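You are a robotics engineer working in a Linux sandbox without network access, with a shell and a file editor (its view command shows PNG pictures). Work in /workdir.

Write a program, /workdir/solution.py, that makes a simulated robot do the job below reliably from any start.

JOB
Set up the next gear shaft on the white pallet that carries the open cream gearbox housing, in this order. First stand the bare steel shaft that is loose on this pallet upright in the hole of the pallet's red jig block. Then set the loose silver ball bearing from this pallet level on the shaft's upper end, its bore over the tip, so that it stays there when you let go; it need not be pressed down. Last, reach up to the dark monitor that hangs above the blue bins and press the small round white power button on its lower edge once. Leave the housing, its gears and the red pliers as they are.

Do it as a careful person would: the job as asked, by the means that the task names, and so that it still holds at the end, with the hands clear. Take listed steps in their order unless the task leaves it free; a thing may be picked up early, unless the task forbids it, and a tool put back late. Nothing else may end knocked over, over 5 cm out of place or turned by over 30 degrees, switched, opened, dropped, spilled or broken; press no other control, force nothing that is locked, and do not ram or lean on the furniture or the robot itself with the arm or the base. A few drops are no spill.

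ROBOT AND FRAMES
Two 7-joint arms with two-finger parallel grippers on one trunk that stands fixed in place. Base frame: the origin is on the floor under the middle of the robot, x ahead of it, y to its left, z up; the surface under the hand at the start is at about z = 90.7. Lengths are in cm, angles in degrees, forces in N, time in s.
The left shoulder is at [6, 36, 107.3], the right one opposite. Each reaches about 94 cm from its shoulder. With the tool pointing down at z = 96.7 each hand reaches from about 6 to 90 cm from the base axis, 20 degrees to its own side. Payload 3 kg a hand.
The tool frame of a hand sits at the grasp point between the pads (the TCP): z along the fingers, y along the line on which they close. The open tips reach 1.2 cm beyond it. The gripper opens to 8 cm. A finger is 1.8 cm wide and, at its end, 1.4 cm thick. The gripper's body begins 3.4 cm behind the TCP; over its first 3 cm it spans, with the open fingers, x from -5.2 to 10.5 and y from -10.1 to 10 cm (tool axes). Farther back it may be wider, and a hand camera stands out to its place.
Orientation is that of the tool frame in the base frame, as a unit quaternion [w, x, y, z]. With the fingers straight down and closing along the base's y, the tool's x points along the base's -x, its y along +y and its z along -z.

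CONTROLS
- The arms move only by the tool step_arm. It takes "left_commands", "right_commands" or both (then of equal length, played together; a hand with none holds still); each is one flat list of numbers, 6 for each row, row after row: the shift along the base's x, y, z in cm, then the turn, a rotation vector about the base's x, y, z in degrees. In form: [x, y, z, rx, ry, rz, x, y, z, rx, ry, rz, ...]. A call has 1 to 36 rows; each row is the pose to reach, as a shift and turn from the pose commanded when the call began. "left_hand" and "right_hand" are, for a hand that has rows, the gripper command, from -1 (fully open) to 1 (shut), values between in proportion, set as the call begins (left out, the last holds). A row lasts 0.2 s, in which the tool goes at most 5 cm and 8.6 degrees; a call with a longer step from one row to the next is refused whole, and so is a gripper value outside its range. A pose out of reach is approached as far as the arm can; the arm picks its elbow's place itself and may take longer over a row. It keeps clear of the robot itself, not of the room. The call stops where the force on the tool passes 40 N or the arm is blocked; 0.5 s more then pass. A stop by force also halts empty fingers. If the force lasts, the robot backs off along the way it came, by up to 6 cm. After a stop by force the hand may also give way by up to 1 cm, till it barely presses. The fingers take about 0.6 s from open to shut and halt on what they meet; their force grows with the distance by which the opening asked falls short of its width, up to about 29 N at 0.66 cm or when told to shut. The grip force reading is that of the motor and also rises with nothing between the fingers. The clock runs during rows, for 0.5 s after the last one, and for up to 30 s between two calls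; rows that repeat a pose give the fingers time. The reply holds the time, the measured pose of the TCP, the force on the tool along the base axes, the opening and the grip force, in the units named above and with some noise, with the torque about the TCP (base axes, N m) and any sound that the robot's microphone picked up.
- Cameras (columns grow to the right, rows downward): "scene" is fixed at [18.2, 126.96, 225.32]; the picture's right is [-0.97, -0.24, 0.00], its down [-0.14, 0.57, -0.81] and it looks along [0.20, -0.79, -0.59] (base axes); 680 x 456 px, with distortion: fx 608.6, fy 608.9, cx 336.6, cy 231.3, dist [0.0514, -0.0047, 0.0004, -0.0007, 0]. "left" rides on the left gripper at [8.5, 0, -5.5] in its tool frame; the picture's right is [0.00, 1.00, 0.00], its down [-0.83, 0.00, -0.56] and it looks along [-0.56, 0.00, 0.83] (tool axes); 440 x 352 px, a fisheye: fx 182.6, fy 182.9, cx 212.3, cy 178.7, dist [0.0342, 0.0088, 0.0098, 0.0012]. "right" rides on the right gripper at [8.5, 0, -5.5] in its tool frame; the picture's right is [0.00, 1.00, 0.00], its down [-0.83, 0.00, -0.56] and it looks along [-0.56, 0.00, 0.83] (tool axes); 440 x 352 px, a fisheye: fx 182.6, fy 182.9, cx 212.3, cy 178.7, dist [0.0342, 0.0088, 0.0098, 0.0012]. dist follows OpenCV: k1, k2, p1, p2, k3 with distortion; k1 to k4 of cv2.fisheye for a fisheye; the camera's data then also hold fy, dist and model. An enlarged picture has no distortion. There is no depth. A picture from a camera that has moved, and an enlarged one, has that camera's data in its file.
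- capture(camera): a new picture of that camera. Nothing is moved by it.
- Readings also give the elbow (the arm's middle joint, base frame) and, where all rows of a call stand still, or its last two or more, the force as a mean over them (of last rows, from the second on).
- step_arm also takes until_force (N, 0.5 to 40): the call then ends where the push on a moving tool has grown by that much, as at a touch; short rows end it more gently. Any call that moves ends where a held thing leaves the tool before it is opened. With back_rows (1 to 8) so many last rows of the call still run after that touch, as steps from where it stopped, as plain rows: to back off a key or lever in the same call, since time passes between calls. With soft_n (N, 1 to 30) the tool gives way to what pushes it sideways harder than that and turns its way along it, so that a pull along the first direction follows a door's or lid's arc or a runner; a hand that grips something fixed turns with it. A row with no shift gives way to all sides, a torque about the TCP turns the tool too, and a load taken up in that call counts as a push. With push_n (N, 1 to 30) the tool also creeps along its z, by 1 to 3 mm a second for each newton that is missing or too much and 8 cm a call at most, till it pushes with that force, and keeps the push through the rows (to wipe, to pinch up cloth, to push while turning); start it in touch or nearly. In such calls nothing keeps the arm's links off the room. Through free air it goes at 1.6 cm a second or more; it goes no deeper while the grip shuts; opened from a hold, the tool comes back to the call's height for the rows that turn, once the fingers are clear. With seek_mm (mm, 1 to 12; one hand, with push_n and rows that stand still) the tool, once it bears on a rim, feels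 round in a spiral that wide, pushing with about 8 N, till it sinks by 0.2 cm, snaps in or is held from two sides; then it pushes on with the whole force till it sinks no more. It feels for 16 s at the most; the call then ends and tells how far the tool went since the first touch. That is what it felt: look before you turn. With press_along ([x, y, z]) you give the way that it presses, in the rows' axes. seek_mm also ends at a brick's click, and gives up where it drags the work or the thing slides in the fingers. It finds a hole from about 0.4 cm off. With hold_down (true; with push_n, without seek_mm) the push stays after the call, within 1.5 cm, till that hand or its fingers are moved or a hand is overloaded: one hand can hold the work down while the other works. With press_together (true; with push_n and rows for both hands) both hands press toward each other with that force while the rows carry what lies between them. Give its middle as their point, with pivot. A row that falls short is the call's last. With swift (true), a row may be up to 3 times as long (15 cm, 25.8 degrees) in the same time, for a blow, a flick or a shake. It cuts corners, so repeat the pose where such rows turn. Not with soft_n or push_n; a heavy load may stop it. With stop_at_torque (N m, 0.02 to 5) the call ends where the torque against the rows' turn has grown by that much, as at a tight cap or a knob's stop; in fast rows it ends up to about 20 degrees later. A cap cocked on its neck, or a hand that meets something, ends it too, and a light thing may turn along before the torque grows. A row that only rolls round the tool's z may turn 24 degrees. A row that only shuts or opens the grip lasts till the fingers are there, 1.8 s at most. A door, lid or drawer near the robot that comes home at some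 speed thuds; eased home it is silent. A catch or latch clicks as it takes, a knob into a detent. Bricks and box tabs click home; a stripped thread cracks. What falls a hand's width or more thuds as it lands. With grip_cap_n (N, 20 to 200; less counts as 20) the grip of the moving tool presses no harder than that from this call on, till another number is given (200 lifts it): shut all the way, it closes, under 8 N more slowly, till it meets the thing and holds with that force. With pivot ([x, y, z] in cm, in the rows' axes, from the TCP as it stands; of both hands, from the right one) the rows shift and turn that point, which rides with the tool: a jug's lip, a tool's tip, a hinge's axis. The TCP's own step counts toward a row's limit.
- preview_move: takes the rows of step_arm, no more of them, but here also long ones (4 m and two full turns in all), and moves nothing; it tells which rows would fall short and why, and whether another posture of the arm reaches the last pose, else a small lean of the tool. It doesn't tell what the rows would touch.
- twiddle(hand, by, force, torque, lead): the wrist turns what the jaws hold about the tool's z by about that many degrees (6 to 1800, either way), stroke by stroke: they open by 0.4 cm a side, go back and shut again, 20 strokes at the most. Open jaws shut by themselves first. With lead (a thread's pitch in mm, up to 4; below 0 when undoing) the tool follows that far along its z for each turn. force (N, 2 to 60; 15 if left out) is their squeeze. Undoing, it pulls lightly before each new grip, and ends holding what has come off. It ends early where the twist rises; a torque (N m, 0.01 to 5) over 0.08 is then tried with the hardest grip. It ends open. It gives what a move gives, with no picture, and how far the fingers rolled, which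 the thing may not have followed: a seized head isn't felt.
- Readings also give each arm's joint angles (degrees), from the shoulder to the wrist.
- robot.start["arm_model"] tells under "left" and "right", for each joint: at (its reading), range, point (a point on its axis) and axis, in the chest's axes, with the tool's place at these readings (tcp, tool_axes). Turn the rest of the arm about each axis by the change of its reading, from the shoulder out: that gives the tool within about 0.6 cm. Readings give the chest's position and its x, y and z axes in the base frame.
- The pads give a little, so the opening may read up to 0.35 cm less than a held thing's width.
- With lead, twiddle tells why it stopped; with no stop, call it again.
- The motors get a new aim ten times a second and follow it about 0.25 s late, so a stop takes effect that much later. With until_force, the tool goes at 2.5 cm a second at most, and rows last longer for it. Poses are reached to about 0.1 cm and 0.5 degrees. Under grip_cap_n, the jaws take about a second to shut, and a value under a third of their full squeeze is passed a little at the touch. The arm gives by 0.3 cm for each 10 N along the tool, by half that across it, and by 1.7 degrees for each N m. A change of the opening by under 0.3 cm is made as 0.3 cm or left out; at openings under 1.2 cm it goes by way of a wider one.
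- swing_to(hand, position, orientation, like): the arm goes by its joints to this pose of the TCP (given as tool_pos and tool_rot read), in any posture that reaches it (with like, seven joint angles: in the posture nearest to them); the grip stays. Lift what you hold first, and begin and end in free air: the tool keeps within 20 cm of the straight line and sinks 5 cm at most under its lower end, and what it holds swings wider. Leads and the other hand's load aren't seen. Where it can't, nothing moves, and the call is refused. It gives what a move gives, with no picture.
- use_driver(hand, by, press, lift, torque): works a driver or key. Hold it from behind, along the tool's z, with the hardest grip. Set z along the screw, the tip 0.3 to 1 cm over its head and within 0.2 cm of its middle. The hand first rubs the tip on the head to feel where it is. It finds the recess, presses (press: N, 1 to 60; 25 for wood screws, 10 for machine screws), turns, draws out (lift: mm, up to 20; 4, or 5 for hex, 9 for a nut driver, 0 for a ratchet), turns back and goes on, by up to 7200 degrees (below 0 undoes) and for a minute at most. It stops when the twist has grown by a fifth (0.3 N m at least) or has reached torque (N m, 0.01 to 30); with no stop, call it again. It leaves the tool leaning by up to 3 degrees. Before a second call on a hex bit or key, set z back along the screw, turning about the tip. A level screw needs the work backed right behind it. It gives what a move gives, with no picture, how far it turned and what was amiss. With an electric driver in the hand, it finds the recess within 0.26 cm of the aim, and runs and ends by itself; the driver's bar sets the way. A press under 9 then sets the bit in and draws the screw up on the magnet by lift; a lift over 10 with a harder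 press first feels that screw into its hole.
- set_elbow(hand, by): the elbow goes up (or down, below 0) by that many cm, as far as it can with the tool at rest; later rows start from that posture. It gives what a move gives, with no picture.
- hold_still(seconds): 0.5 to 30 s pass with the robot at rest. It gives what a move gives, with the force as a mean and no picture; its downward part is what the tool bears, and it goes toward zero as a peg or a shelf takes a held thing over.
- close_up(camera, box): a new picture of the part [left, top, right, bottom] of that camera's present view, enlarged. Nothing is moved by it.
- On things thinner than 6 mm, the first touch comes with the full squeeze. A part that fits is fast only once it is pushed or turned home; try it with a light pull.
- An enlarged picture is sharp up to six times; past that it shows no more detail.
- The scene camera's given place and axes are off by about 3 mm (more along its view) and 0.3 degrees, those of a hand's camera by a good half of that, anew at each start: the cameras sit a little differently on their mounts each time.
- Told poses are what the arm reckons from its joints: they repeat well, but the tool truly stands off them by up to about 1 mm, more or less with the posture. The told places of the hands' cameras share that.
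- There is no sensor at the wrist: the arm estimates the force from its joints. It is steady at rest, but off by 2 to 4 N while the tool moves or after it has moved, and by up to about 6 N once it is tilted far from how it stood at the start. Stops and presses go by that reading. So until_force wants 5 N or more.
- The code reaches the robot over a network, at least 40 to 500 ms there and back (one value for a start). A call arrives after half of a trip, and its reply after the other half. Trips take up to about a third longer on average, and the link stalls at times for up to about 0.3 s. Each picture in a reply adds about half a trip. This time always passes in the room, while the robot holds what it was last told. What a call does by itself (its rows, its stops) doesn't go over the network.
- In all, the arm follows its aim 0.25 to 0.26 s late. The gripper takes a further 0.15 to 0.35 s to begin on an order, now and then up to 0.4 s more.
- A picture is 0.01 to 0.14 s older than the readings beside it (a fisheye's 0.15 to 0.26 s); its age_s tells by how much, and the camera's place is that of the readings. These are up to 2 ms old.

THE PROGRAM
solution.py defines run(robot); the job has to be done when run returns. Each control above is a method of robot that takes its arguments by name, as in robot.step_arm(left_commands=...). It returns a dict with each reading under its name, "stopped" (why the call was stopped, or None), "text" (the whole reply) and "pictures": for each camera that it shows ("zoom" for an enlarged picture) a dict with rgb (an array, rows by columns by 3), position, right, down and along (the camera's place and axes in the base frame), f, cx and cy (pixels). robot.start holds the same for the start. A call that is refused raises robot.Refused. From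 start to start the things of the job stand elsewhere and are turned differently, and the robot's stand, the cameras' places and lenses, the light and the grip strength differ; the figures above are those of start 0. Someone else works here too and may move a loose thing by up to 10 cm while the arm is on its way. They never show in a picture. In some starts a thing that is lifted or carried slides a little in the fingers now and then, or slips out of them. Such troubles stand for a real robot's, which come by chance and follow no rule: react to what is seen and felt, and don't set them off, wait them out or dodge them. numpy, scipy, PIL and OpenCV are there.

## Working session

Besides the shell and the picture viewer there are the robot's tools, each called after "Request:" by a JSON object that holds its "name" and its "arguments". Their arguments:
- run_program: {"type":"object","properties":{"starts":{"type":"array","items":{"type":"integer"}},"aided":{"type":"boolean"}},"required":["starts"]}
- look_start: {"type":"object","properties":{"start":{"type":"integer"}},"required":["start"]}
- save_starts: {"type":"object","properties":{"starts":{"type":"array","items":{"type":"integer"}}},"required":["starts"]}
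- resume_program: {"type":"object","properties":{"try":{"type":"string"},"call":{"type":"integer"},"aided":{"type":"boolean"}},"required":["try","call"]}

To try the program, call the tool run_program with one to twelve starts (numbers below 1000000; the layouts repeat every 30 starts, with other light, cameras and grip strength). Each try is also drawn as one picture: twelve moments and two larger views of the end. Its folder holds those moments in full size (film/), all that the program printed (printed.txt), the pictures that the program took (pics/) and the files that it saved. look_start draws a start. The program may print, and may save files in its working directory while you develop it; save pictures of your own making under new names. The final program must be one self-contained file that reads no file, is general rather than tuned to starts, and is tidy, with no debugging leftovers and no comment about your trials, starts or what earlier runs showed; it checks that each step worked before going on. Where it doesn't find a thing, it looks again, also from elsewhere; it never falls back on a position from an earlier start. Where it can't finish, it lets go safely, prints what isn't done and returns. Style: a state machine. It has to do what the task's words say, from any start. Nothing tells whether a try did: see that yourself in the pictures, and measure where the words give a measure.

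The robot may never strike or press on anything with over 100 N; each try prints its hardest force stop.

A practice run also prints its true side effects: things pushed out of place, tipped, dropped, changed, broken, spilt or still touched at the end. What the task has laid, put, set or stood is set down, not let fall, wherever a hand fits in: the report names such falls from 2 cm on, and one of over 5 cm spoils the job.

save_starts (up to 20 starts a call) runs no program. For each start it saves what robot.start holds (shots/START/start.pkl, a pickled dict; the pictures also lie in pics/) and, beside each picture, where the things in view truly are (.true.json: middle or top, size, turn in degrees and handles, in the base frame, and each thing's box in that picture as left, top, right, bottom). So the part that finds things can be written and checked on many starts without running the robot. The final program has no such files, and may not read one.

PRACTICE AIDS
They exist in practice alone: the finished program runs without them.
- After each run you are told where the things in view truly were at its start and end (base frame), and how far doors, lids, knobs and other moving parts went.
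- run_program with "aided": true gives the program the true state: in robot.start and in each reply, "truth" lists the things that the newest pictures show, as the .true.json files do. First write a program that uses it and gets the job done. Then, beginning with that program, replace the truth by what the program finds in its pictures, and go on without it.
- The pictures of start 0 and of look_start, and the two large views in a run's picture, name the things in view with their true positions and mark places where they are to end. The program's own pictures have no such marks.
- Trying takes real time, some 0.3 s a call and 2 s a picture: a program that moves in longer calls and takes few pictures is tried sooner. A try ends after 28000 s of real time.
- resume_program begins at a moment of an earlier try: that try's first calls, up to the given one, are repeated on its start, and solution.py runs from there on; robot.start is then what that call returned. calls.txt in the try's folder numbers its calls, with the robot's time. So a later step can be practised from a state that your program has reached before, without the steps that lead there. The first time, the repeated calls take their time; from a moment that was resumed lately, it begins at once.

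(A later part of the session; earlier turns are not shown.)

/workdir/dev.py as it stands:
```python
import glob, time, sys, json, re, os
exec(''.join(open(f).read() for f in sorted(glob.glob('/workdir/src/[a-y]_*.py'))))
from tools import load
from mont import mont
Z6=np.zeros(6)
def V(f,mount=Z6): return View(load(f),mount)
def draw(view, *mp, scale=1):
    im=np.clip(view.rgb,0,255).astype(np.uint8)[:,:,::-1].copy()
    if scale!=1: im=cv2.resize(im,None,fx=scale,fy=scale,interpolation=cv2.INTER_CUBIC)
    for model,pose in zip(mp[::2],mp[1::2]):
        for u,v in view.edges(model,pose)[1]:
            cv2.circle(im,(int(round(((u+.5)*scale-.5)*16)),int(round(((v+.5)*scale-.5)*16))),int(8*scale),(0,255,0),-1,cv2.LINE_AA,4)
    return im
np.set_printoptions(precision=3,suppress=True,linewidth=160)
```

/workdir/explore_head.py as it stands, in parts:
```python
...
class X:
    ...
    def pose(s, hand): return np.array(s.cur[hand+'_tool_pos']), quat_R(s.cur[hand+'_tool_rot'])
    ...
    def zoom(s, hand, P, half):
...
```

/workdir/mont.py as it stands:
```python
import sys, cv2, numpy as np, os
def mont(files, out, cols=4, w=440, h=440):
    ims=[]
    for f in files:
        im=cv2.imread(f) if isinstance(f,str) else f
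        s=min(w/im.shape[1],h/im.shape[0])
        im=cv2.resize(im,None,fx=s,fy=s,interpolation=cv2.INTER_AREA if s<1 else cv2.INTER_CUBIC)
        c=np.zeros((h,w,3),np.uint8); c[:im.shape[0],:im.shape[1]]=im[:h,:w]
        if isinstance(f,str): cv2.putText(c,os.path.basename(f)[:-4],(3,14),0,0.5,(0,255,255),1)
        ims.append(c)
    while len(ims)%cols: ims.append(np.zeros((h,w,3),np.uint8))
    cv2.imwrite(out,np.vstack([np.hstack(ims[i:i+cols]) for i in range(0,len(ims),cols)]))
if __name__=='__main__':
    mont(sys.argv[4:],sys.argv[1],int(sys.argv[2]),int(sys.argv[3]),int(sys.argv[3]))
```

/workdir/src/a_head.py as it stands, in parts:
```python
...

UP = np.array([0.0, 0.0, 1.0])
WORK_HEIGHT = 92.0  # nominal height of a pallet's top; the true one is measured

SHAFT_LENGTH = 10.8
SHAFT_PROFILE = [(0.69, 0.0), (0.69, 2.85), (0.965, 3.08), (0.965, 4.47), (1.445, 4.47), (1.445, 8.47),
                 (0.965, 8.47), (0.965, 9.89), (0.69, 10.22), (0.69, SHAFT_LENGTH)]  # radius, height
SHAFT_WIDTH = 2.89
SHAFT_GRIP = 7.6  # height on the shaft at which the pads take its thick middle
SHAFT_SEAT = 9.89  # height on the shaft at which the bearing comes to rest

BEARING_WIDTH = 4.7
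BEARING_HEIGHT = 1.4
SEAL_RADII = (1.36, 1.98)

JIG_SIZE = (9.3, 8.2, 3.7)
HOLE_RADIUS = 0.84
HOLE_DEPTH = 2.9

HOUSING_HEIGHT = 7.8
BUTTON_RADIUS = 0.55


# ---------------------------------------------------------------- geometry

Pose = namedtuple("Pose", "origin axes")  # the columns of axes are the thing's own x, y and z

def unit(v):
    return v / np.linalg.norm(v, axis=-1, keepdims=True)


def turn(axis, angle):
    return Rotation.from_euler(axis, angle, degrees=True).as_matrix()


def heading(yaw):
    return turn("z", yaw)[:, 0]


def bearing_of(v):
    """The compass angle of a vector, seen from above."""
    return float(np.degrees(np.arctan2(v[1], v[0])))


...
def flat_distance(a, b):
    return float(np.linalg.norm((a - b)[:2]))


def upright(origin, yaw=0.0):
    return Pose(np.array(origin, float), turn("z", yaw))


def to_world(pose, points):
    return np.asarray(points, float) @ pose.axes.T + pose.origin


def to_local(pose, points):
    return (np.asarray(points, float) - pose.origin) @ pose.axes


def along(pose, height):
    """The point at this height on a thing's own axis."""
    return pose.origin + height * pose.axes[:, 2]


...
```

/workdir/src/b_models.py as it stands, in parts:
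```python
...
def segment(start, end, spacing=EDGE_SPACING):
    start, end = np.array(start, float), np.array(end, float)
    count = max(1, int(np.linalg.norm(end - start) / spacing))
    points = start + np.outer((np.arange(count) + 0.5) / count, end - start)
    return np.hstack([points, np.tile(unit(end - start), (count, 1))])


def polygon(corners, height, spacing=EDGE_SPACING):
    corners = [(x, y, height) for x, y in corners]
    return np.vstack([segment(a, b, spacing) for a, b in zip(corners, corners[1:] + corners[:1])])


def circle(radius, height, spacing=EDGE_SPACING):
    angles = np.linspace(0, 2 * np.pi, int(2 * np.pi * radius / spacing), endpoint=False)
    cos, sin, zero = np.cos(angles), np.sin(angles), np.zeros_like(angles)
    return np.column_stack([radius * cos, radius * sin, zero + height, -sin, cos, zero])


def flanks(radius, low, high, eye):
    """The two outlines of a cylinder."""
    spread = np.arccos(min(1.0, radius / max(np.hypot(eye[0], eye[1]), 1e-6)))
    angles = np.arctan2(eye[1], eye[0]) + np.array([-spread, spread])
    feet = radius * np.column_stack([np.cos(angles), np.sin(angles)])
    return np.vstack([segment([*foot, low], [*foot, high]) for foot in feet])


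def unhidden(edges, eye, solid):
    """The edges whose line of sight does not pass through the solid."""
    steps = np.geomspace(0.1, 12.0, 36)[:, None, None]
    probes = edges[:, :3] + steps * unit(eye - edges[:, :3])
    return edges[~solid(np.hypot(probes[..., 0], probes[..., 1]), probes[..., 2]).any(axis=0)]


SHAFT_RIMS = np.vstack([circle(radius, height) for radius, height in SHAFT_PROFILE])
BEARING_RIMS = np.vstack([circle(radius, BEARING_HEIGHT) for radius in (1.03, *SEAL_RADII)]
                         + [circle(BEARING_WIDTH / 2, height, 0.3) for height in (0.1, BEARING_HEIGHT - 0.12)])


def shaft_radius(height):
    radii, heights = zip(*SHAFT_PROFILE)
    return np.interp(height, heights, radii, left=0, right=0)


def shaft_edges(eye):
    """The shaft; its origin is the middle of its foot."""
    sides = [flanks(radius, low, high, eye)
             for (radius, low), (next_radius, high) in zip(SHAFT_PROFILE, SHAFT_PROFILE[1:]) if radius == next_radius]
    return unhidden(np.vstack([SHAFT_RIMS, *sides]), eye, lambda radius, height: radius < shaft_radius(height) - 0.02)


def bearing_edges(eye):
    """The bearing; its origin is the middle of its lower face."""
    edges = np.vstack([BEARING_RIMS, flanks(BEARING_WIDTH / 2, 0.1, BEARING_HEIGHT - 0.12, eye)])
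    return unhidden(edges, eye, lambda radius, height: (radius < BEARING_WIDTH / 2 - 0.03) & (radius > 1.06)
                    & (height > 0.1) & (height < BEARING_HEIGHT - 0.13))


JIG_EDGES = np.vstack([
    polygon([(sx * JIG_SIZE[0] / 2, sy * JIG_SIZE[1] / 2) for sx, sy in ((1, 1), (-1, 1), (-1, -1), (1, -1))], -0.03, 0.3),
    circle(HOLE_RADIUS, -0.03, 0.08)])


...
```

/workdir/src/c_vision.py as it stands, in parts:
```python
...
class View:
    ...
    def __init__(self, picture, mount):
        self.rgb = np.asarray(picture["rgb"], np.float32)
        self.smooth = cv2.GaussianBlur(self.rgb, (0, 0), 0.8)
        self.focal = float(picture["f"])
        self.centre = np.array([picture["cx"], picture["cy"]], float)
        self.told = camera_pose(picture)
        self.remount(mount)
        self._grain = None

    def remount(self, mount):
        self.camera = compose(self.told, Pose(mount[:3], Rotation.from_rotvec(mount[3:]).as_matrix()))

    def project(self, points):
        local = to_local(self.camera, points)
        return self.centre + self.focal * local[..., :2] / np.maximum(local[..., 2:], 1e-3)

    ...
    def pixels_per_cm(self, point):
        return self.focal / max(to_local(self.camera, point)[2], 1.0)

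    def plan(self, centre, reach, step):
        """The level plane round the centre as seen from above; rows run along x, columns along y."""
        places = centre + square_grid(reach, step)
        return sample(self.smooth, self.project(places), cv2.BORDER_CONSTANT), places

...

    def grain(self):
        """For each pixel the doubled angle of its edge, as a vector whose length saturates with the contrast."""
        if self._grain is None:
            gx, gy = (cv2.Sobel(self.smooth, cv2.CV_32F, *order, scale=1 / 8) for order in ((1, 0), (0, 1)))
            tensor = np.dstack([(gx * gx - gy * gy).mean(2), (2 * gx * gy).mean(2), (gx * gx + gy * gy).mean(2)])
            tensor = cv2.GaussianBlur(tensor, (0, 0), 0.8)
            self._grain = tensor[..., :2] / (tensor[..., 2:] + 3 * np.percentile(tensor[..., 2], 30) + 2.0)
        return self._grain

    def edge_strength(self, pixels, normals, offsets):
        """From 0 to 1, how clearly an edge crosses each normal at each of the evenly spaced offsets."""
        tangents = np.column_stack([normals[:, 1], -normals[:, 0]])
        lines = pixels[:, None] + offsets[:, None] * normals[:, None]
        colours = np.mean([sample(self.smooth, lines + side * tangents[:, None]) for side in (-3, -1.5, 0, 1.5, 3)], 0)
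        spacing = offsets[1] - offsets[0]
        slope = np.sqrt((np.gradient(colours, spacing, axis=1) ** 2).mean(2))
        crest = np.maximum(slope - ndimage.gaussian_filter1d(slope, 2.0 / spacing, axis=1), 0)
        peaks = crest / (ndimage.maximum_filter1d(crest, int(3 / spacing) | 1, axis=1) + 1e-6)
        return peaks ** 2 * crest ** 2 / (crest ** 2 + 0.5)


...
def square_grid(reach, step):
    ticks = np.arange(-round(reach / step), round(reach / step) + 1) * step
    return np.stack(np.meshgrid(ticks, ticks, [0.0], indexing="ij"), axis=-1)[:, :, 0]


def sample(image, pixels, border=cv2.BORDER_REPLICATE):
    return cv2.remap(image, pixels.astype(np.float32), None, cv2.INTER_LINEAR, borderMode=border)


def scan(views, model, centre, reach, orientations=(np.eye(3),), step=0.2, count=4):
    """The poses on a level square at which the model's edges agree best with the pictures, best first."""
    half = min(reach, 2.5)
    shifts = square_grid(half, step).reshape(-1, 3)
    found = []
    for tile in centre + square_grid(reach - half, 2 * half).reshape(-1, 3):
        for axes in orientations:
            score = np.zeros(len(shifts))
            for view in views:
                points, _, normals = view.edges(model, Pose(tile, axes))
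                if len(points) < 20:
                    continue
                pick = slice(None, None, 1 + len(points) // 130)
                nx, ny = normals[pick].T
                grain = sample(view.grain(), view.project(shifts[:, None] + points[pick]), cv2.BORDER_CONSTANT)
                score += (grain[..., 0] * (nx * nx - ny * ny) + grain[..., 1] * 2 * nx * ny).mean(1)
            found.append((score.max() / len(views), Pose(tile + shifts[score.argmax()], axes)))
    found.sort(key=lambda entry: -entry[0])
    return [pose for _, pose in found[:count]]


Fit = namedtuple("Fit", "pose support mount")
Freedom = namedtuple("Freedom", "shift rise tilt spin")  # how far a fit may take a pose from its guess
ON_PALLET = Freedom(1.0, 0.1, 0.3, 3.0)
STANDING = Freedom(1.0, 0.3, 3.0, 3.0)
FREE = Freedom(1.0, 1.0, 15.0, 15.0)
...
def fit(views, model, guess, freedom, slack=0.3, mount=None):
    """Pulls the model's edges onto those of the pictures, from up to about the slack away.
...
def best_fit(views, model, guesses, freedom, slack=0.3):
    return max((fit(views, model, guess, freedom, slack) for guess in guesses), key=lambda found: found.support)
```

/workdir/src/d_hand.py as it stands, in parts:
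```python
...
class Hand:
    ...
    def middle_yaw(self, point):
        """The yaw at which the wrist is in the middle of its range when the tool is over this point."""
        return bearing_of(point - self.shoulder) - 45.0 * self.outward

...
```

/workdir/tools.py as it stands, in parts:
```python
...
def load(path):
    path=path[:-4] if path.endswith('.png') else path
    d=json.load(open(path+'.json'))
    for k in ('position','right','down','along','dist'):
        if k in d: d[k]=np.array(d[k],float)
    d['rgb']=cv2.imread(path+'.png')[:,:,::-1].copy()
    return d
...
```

View /workdir/view/a.png

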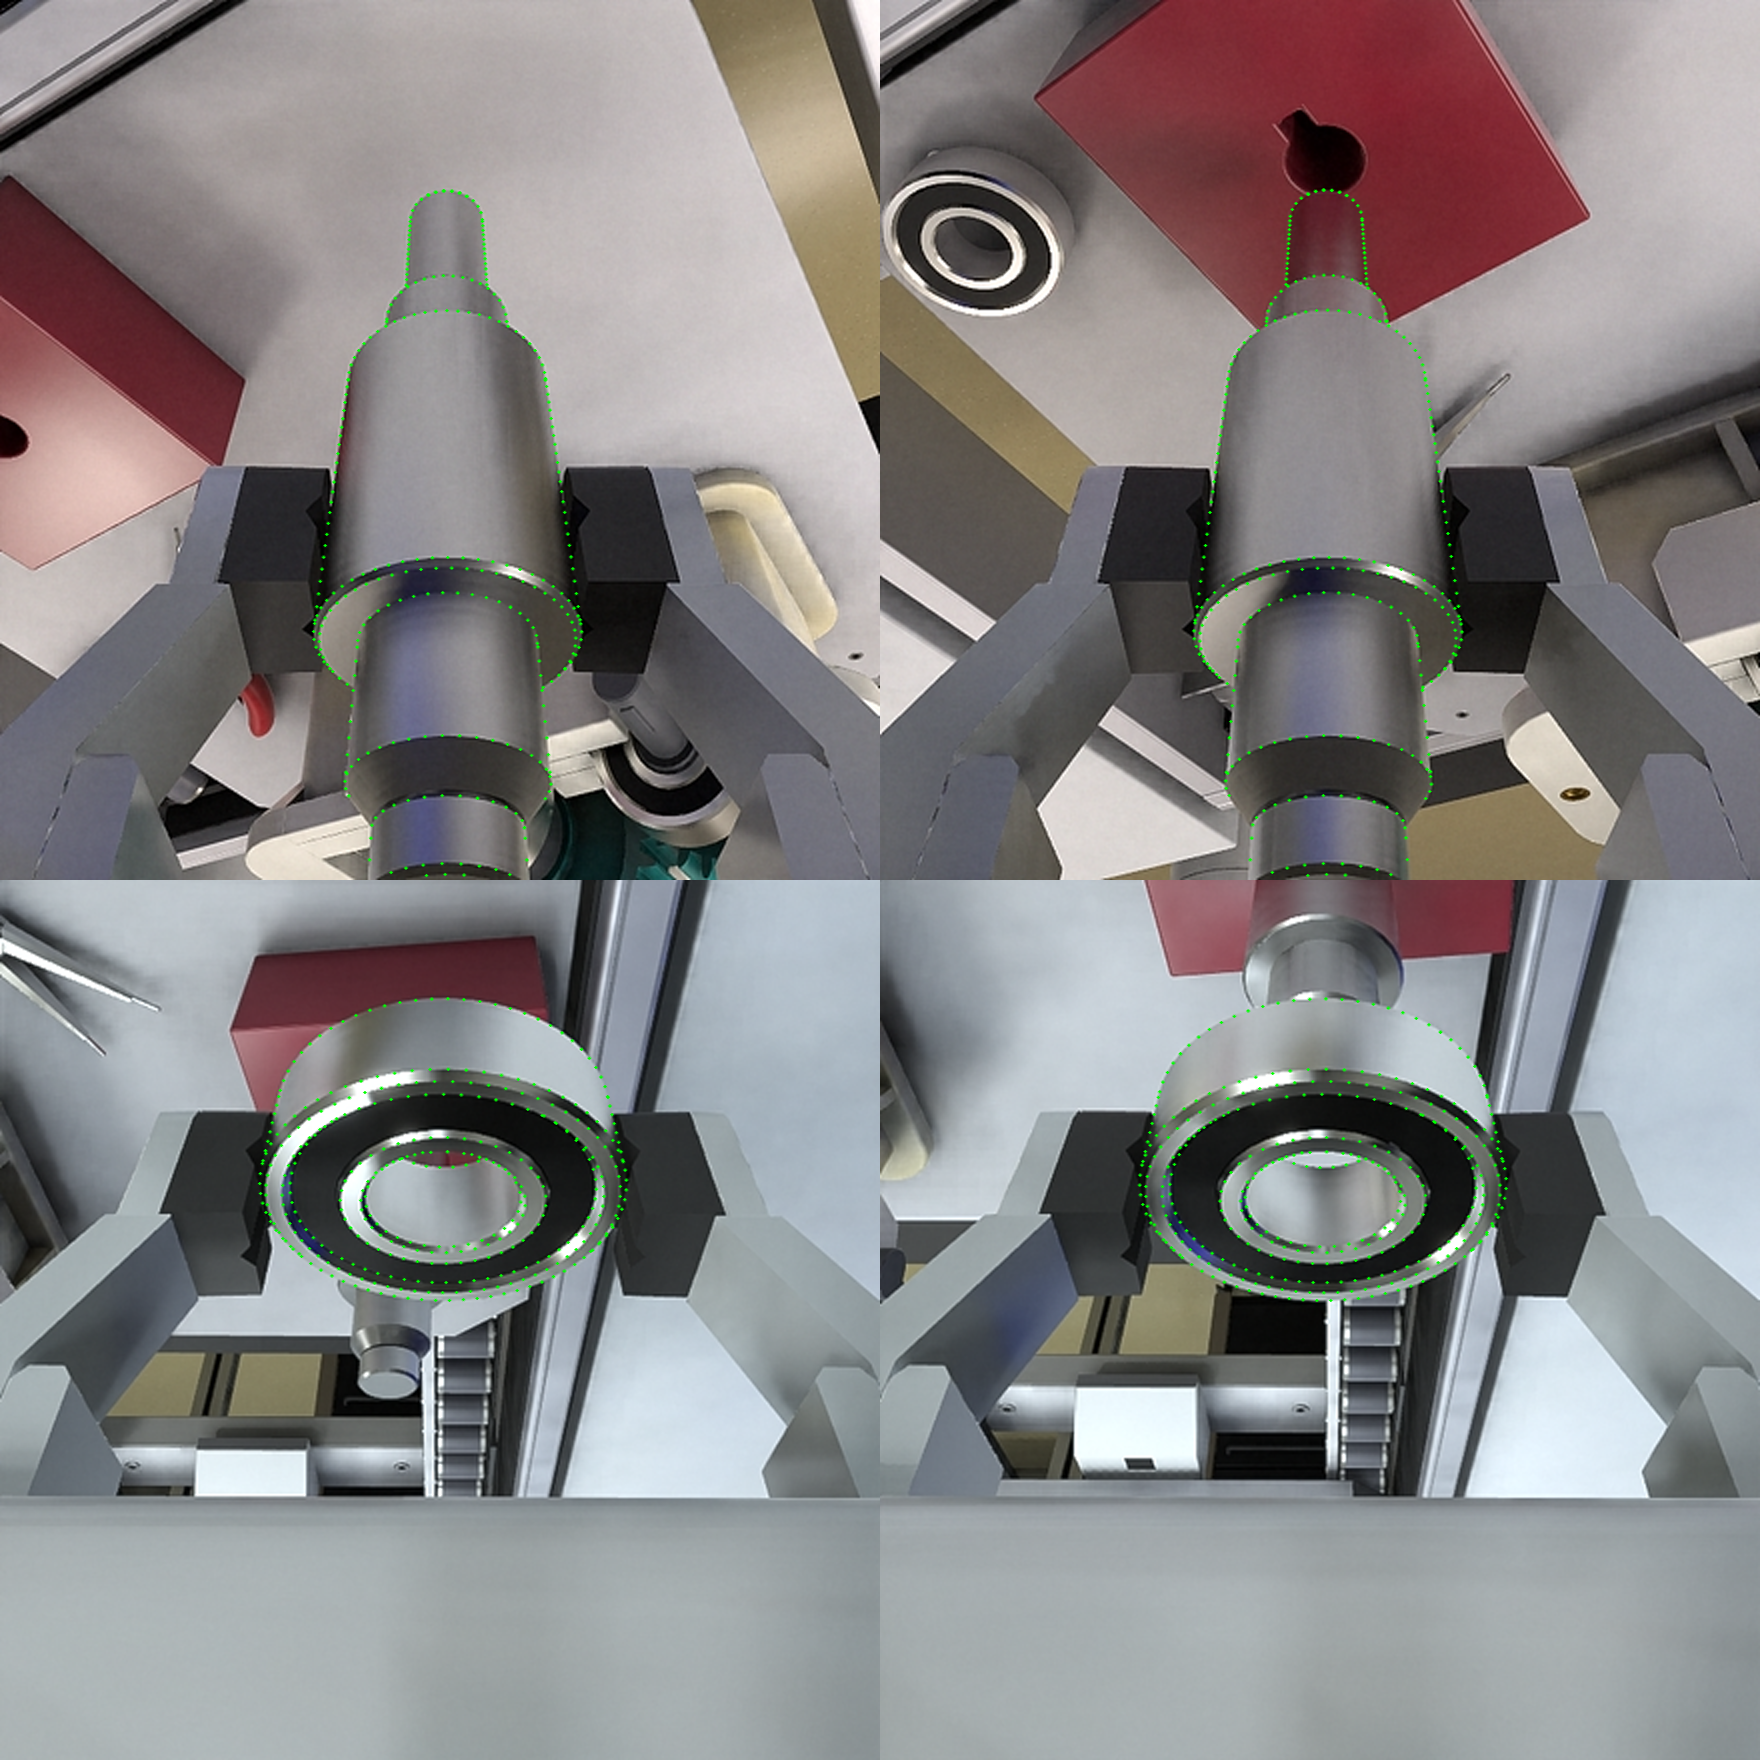

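```bash
cd /workdir && python3 - <<'E'
import re
s=open('src/a_head.py').read()
a=s.index('UP = np.array'); b=s.index('# ---------------------------------------------------------------- geometry')
s=s[:a]+'''UP = np.array([0.0, 0.0, 1.0])

# The work station. These only tell where to look first; every place that is acted on is measured.
WORK_AREA = np.array([46.0, -1.0, 92.0])
MONITOR_FROM_PALLET = np.array([30.0, 0.0, 55.0])

# The parts. A profile lists radius and height.
SHAFT_PROFILE = [(0.69, 0.0), (0.69, 2.8), (0.965, 3.08), (0.965, 4.47), (1.375, 4.471), (1.445, 4.54), (1.445, 8.415),
                 (1.375, 8.485), (0.965, 8.486), (0.965, 9.86), (0.69, 10.22), (0.69, 10.72), (0.635, 10.78)]
SHAFT_LENGTH = 10.78
SHAFT_WIDTH = 2.89
SHAFT_SEAT = 9.89  # the height on the shaft at which the bearing comes to rest
BEARING_PROFILE = [(1.0, 1.34), (1.06, 1.4), (1.31, 1.4), (1.36, 1.31), (1.97, 1.3), (2.05, 1.4), (2.26, 1.4), (2.35, 1.31)]
BEARING_WIDTH = 4.7
BEARING_HEIGHT = 1.4
JIG_SIZE = (9.3, 8.2, 3.7)
HOLE_RADIUS = 0.84
HOLE_DEPTH = 2.9
PALLET_SIZE = (38.2, 35.0)
PALLET_CHAMFER = 3.6
HOUSING_HEIGHT = 7.8
BUTTON_RADIUS = 0.58


'''+s[b:]
s=s.replace('def bearing_of(v):\n    """The compass angle of a vector, seen from above."""','def azimuth(v):')
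s=s.replace('''def heading(yaw):
    return turn("z", yaw)[:, 0]


''','')
open('src/a_head.py','w').write(s)
s=open('src/d_hand.py').read().replace('bearing_of(','azimuth(')
open('src/d_hand.py','w').write(s)

s=open('src/b_models.py').read()
a=s.index('def unhidden'); b=s.index('JIG_EDGES =')
s=s[:a]+'''def unhidden(edges, eye, solid):
    """The edges whose line of sight does not pass through the solid, which is a test of radius and height."""
    steps = np.geomspace(0.04, 12.0, 32)[:, None, None]
    probes = edges[:, :3] + steps * unit(eye - edges[:, :3])
    return edges[~solid(np.hypot(probes[..., 0], probes[..., 1]), probes[..., 2]).any(axis=0)]


SHAFT_RIMS = np.vstack([circle(radius, height) for radius, height in SHAFT_PROFILE])
BEARING_RIMS = np.vstack([circle(radius, height, 0.2) for radius, height in BEARING_PROFILE + [(2.35, 0.09)]])


def shaft_edges(eye):
    """The shaft; its origin is the middle of its foot."""
    radii, heights = zip(*SHAFT_PROFILE)
    sides = [flanks(radius, low, high, eye)
             for (radius, low), (next_radius, high) in zip(SHAFT_PROFILE, SHAFT_PROFILE[1:]) if radius == next_radius]
    return unhidden(np.vstack([SHAFT_RIMS, *sides]), eye,
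                    lambda radius, height: radius < np.interp(height, heights, radii, left=0, right=0) - 0.005)


def seated_shaft_edges(eye):
    """What shows of the shaft while its foot is in the jig."""
    edges = shaft_edges(eye)
    return edges[edges[:, 2] > HOLE_DEPTH]


def bearing_edges(eye):
    """The bearing; its origin is the middle of its lower face."""
    radii, heights = zip(*BEARING_PROFILE)
    edges = np.vstack([BEARING_RIMS, flanks(BEARING_WIDTH / 2, 0.09, BEARING_HEIGHT - 0.09, eye)])
    return unhidden(edges, eye, lambda radius, height: (height > 0.1) & (radius < radii[-1] - 0.005)
                    & (height < np.interp(radius, radii, heights, left=0) - 0.01))


'''+s[b:]
s=s.rstrip('\n')+'''


def pallet_edges(eye):
    """The pallet's top; its origin is the middle of it."""
    x, y = np.array(PALLET_SIZE) / 2
    half = [(x, PALLET_CHAMFER - y), (x, y - PALLET_CHAMFER), (x - PALLET_CHAMFER, y), (PALLET_CHAMFER - x, y)]
    return polygon(half + [(-a, -b) for a, b in half], 0, 0.6)


BUTTON_RIM = circle(BUTTON_RADIUS, -0.02, 0.05)
BEZEL_LINES = np.vstack([segment([-4, y, z], [4, y, z], 0.25) for y, z in ((0.95, -0.2), (-0.85, -0.35))])
FACING_ROBOT = np.array([[0.0, 0.0, -1.0], [-1.0, 0.0, 0.0], [0.0, 1.0, 0.0]])


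def button_edges(eye):
    """The power button on the monitor's lower bezel; its origin is the middle of its face, and its z points out."""
    return np.vstack([BUTTON_RIM, BEZEL_LINES])


'''
open('src/b_models.py','w').write(s)

s=open('src/c_vision.py').read()
s=s.replace('''        self._grain = None

    def remount''','''
    def remount''')
a=s.index('    def grain(self)'); b=s.index('    def edge_strength')
s=s[:a]+'''    def grain(self, blur):
        """For each pixel the doubled angle of its edge, as a vector whose length saturates with the contrast."""
        gx, gy = (cv2.Sobel(self.smooth, cv2.CV_32F, *order, scale=1 / 8) for order in ((1, 0), (0, 1)))
        tensor = np.dstack([(gx * gx - gy * gy).mean(2), (2 * gx * gy).mean(2), (gx * gx + gy * gy).mean(2)])
        tensor = cv2.GaussianBlur(tensor, (0, 0), max(0.8, blur))
        return tensor[..., :2] / (tensor[..., 2:] + 3 * np.percentile(tensor[..., 2], 30) + 2.0)

'''+s[b:]
a=s.index('def scan('); b=s.index('Fit = namedtuple')
s=s[:a]+'''def scan(view, model, plane, reach, orientations, step=0.2):
    """Poses on a square of the plane's x and y at which the model's edges agree with the picture, best first."""
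    grain = view.grain(0.35 * step * view.pixels_per_cm(plane.origin))
    half = min(reach, 12 * step)
    shifts = square_grid(half, step).reshape(-1, 3) @ plane.axes.T
    found = []
    for tile in to_world(plane, square_grid(reach - half, 2 * half).reshape(-1, 3)):
        for axes in orientations:
            points, _, normals = view.edges(model, Pose(tile, axes))
            if len(points) < 20:
                continue
            pick = slice(None, None, 1 + len(points) // 160)
            nx, ny = normals[pick].T
            seen = sample(grain, view.project(shifts[:, None] + points[pick]), cv2.BORDER_CONSTANT)
            score = (seen[..., 0] * (nx * nx - ny * ny) + seen[..., 1] * 2 * nx * ny).mean(1)
            found.append((score.max(), Pose(tile + shifts[score.argmax()], axes)))
    return [pose for _, pose in sorted(found, key=lambda entry: -entry[0])]


'''+s[b:]
s=s.replace('''    return max((fit(views, model, guess, freedom, slack) for guess in guesses), key=lambda found: found.support)
''','''    fits = [fit(views, model, guess, freedom, slack) for guess in guesses]
    return max(fits, key=lambda found: found.support, default=Fit(None, 0.0, None))


def colour_patches(view, centre, reach, test, thickness):
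    """Middle and yaw of the long side of each patch of a colour on the level plane round the centre, largest first."""
    step = 0.25
    image, places = view.plan(centre, reach, step)
    kernel = np.ones((int(thickness / step),) * 2, np.uint8)
    mask = cv2.morphologyEx(test(*np.moveaxis(image, 2, 0)).astype(np.uint8), cv2.MORPH_CLOSE, np.ones((3, 3), np.uint8))
    labels, count = ndimage.label(cv2.morphologyEx(mask, cv2.MORPH_OPEN, kernel))
    patches = []
    for points in sorted((places[labels == label + 1] for label in range(count)), key=len, reverse=True)[:4]:
        middle, sides, yaw = cv2.minAreaRect(points[:, :2].astype(np.float32))
        patches.append((np.append(middle, centre[2]), yaw + (90 if sides[1] > sides[0] else 0)))
    return patches


def is_teal(red, green, blue):
    return (green > 1.4 * red + 8) & (blue > 1.2 * red) & (green > 0.7 * blue)


def is_red(red, green, blue):
    return (red > 1.35 * green + 10) & (red > 1.2 * blue + 10)


def yawed(*yaws):
    return [turn("z", yaw) for yaw in yaws]


def spot_housing(view):
    """The open housing, told from other gearboxes by the row of teal gears that shows inside its rim."""
    guesses = [guess for middle, yaw in colour_patches(view, WORK_AREA + (HOUSING_HEIGHT + 2) * UP, 40, is_teal, 1.2)
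               for guess in scan(view, housing_edges, upright(middle - 2 * UP), 3.5,
                                 yawed(*[yaw + side + off for side in (90, 270) for off in (-3, 0, 3)]), 0.3)[:3]]
    return best_fit([view], housing_edges, guesses, STANDING)


def spot_pallet(view, housing):
    yaw = (azimuth(housing.axes[:, 0]) + 90) % 180 - 90
    guesses = scan(view, pallet_edges, upright(housing.origin - HOUSING_HEIGHT * UP), 14, yawed(yaw), 0.3)
    return best_fit([view], pallet_edges, guesses[:3], STANDING)


def spot_jig(view, pallet):
    guesses = [guess for middle, yaw in colour_patches(view, along(pallet, JIG_SIZE[2]), 24, is_red, 2.5)
               for guess in scan(view, jig_edges, upright(middle), 2.4,
                                 yawed(*[yaw + side + off for side in (0, 90) for off in range(-12, 13, 3)]))[:3]]
    return best_fit([view], jig_edges, [guess for guess in guesses if on_pallet(pallet, guess.origin)], ON_PALLET)


def on_pallet(pallet, points, border=0.0):
    return (np.abs(to_local(pallet, points)[..., :2]) < np.array(PALLET_SIZE) / 2 - border).all(axis=-1)


''')
open('src/c_vision.py','w').write(s)
E
cat > t5.py <<'E'
from dev import *
out=[]
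for R,sh in [('runs/008_start5',[10,-5,0]),('runs/008_start10',[0,-10,0])]:
    T=json.load(open(R+'/truth.json'))
    F=sorted(glob.glob(R+'/pics/*zoom.png'))
    v=V(F[0]); t=time.time()
    h=spot_housing(v); p=spot_pallet(v,h.pose); j=spot_jig(v,p.pose)
    print('housing',h.pose.origin-sh,azimuth(h.pose.axes[:,0]),h.support,'pallet',p.pose.origin-sh,azimuth(p.pose.axes[:,0]),p.support,'jig',j.pose.origin-T["near jig's hole"]['top'],azimuth(j.pose.axes[:,0]),j.support,time.time()-t)
    out.append(draw(v,housing_edges,h.pose,pallet_edges,p.pose,jig_edges,j.pose))
    for name,model,dz in (('steel shaft',shaft_edges,5.4),('ball bearing',bearing_edges,.7)):
        c=np.array(T[name]['centre'])-dz*UP
        for i in (0,3,5,7):
            v=V(F[i]); t=time.time()
            g=[q for q in scan(v,model,upright(p.pose.origin),19,yawed(0)) if on_pallet(p.pose,q.origin)][:6]
            fs=[fit([v],model,q,ON_PALLET,0.2) for q in g]
            print(name,i,' '.join('%.1f:%.2f'%(flat_distance(f.pose.origin,c),f.support) for f in fs),'%.1fs'%(time.time()-t))
    b=np.array(T['monitor power button']['handles'][0])
    for i in (12,13,14):
        v=V(F[i]); t=time.time()
        g=scan(v,button_edges,Pose(p.pose.origin+MONITOR_FROM_PALLET,FACING_ROBOT),14,[a@FACING_ROBOT for a in yawed(-24,-12,0,12,24)],0.12)[:6]
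        fs=[fit([v],button_edges,q,FREE,0.2) for q in g]
        print('button',i,' '.join('%.1f:%.2f'%(np.linalg.norm(np.cross(b-v.camera.origin,unit(f.pose.origin-v.camera.origin))),f.support) for f in fs),'%.1fs'%(time.time()-t))
        out.append(draw(v,button_edges,fs[0].pose))
    vs=[V(F[i]) for i in (13,14,15)]
    f=fit(vs,button_edges,Pose(b+.1,FACING_ROBOT),FREE,0.4); print(f.pose.origin-b,f.pose.axes.T,f.support)
    out.append(draw(vs[2],button_edges,f.pose))
mont(out,'view/a.png',5,380,380)
E
python3 t5.py
```

```text
housing [34.31   0.868 99.966] -0.23778254667563067 0.7739080786705017 pallet [42.079  4.183 92.119] 0.07369820940687388 0.9122916460037231 jig [-0.18  -0.053  3.009] -179.52249322756566 0.9110604524612427 0.28557801246643066
steel shaft 0 0.2:0.76 17.9:0.53 21.8:0.26 13.8:0.49 15.8:0.58 23.3:0.33 0.4s
steel shaft 3 0.3:0.80 4.8:0.20 21.2:0.38 23.3:0.15 14.2:0.25 15.2:0.18 0.3s
steel shaft 5 17.6:0.54 0.2:0.85 8.3:0.39 21.1:0.46 13.6:0.52 21.1:0.46 0.3s
steel shaft 7 0.2:0.82 22.5:0.39 28.6:0.49 23.3:0.47 24.2:0.46 19.6:0.38 0.4s
ball bearing 0 0.2:0.60 0.2:0.60 26.4:0.37 27.5:0.54 27.5:0.39 21.5:0.37 0.5s
ball bearing 3 0.4:0.66 0.4:0.66 31.9:0.40 5.5:0.25 27.6:0.19 28.5:0.27 0.3s
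ball bearing 5 0.1:0.81 0.1:0.81 29.8:0.38 30.4:0.40 28.1:0.25 24.9:0.33 0.3s
ball bearing 7 0.3:0.75 0.3:0.75 39.3:0.50 23.7:0.35 28.9:0.48 32.8:0.38 0.3s
button 12 0.2:0.98 0.2:0.98 0.2:0.98 0.2:0.98 0.2:0.98 1.1:0.57 1.5s
button 13 6.1:0.61 7.7:1.00 0.2:0.97 0.2:0.97 7.9:1.00 6.1:0.61 0.6s
button 14 7.4:0.99 0.1:0.96 0.1:0.96 7.7:0.99 0.1:0.96 8.3:0.37 0.7s
[-0.157 -0.112 -0.128] [[-0.206 -0.978 -0.043]
 [-0.164 -0.008  0.986]
 [-0.965  0.21  -0.158]] 0.8980677127838135
housing [34.344  1.014 99.639] -0.022164350288954963 0.8469290733337402 pallet [42.347  4.13  92.122] 0.21737718390469166 0.7613820433616638 jig [-0.102 -0.051  2.992] 178.18851774484136 0.8699529767036438 0.23940229415893555
steel shaft 0 0.1:0.72 10.4:0.45 18.5:0.25 0.1:0.72 20.2:0.42 14.7:0.49 0.3s
steel shaft 3 0.2:0.82 8.1:0.17 18.4:0.17 9.8:0.16 9.2:0.19 6.7:0.19 0.2s
steel shaft 5 0.2:0.84 21.5:0.66 7.5:0.37 0.2:0.84 7.6:0.44 16.1:0.40 0.3s
steel shaft 7 11.4:0.57 0.3:0.81 28.4:0.49 21.1:0.35 16.7:0.58 18.8:0.56 0.3s
ball bearing 0 0.1:0.68 28.6:0.44 25.2:0.34 23.0:0.31 29.1:0.43 25.0:0.30 0.4s
ball bearing 3 0.9:0.27 23.9:0.34 13.2:0.19 13.2:0.19 17.9:0.13 27.5:0.32 0.2s
ball bearing 5 0.5:0.54 22.8:0.41 29.4:0.28 22.8:0.40 25.1:0.27 18.0:0.25 0.3s
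ball bearing 7 0.2:0.71 24.8:0.31 19.2:0.36 27.3:0.54 27.3:0.54 15.6:0.28 0.3s
button 12 0.1:0.98 0.1:0.97 0.1:0.99 0.1:0.95 0.1:0.94 7.9:0.56 1.5s
button 13 5.8:0.47 6.0:0.47 0.1:0.99 8.0:0.89 7.7:1.00 8.2:0.90 0.7s
button 14 7.8:1.00 7.7:1.00 0.1:0.97 0.1:0.97 0.1:0.97 6.7:0.49 0.7s
[ 0.076  0.01  -0.15 ] [[-0.199 -0.979 -0.047]
 [-0.174 -0.012  0.985]
 [-0.964  0.204 -0.168]] 0.8585940400759379
```

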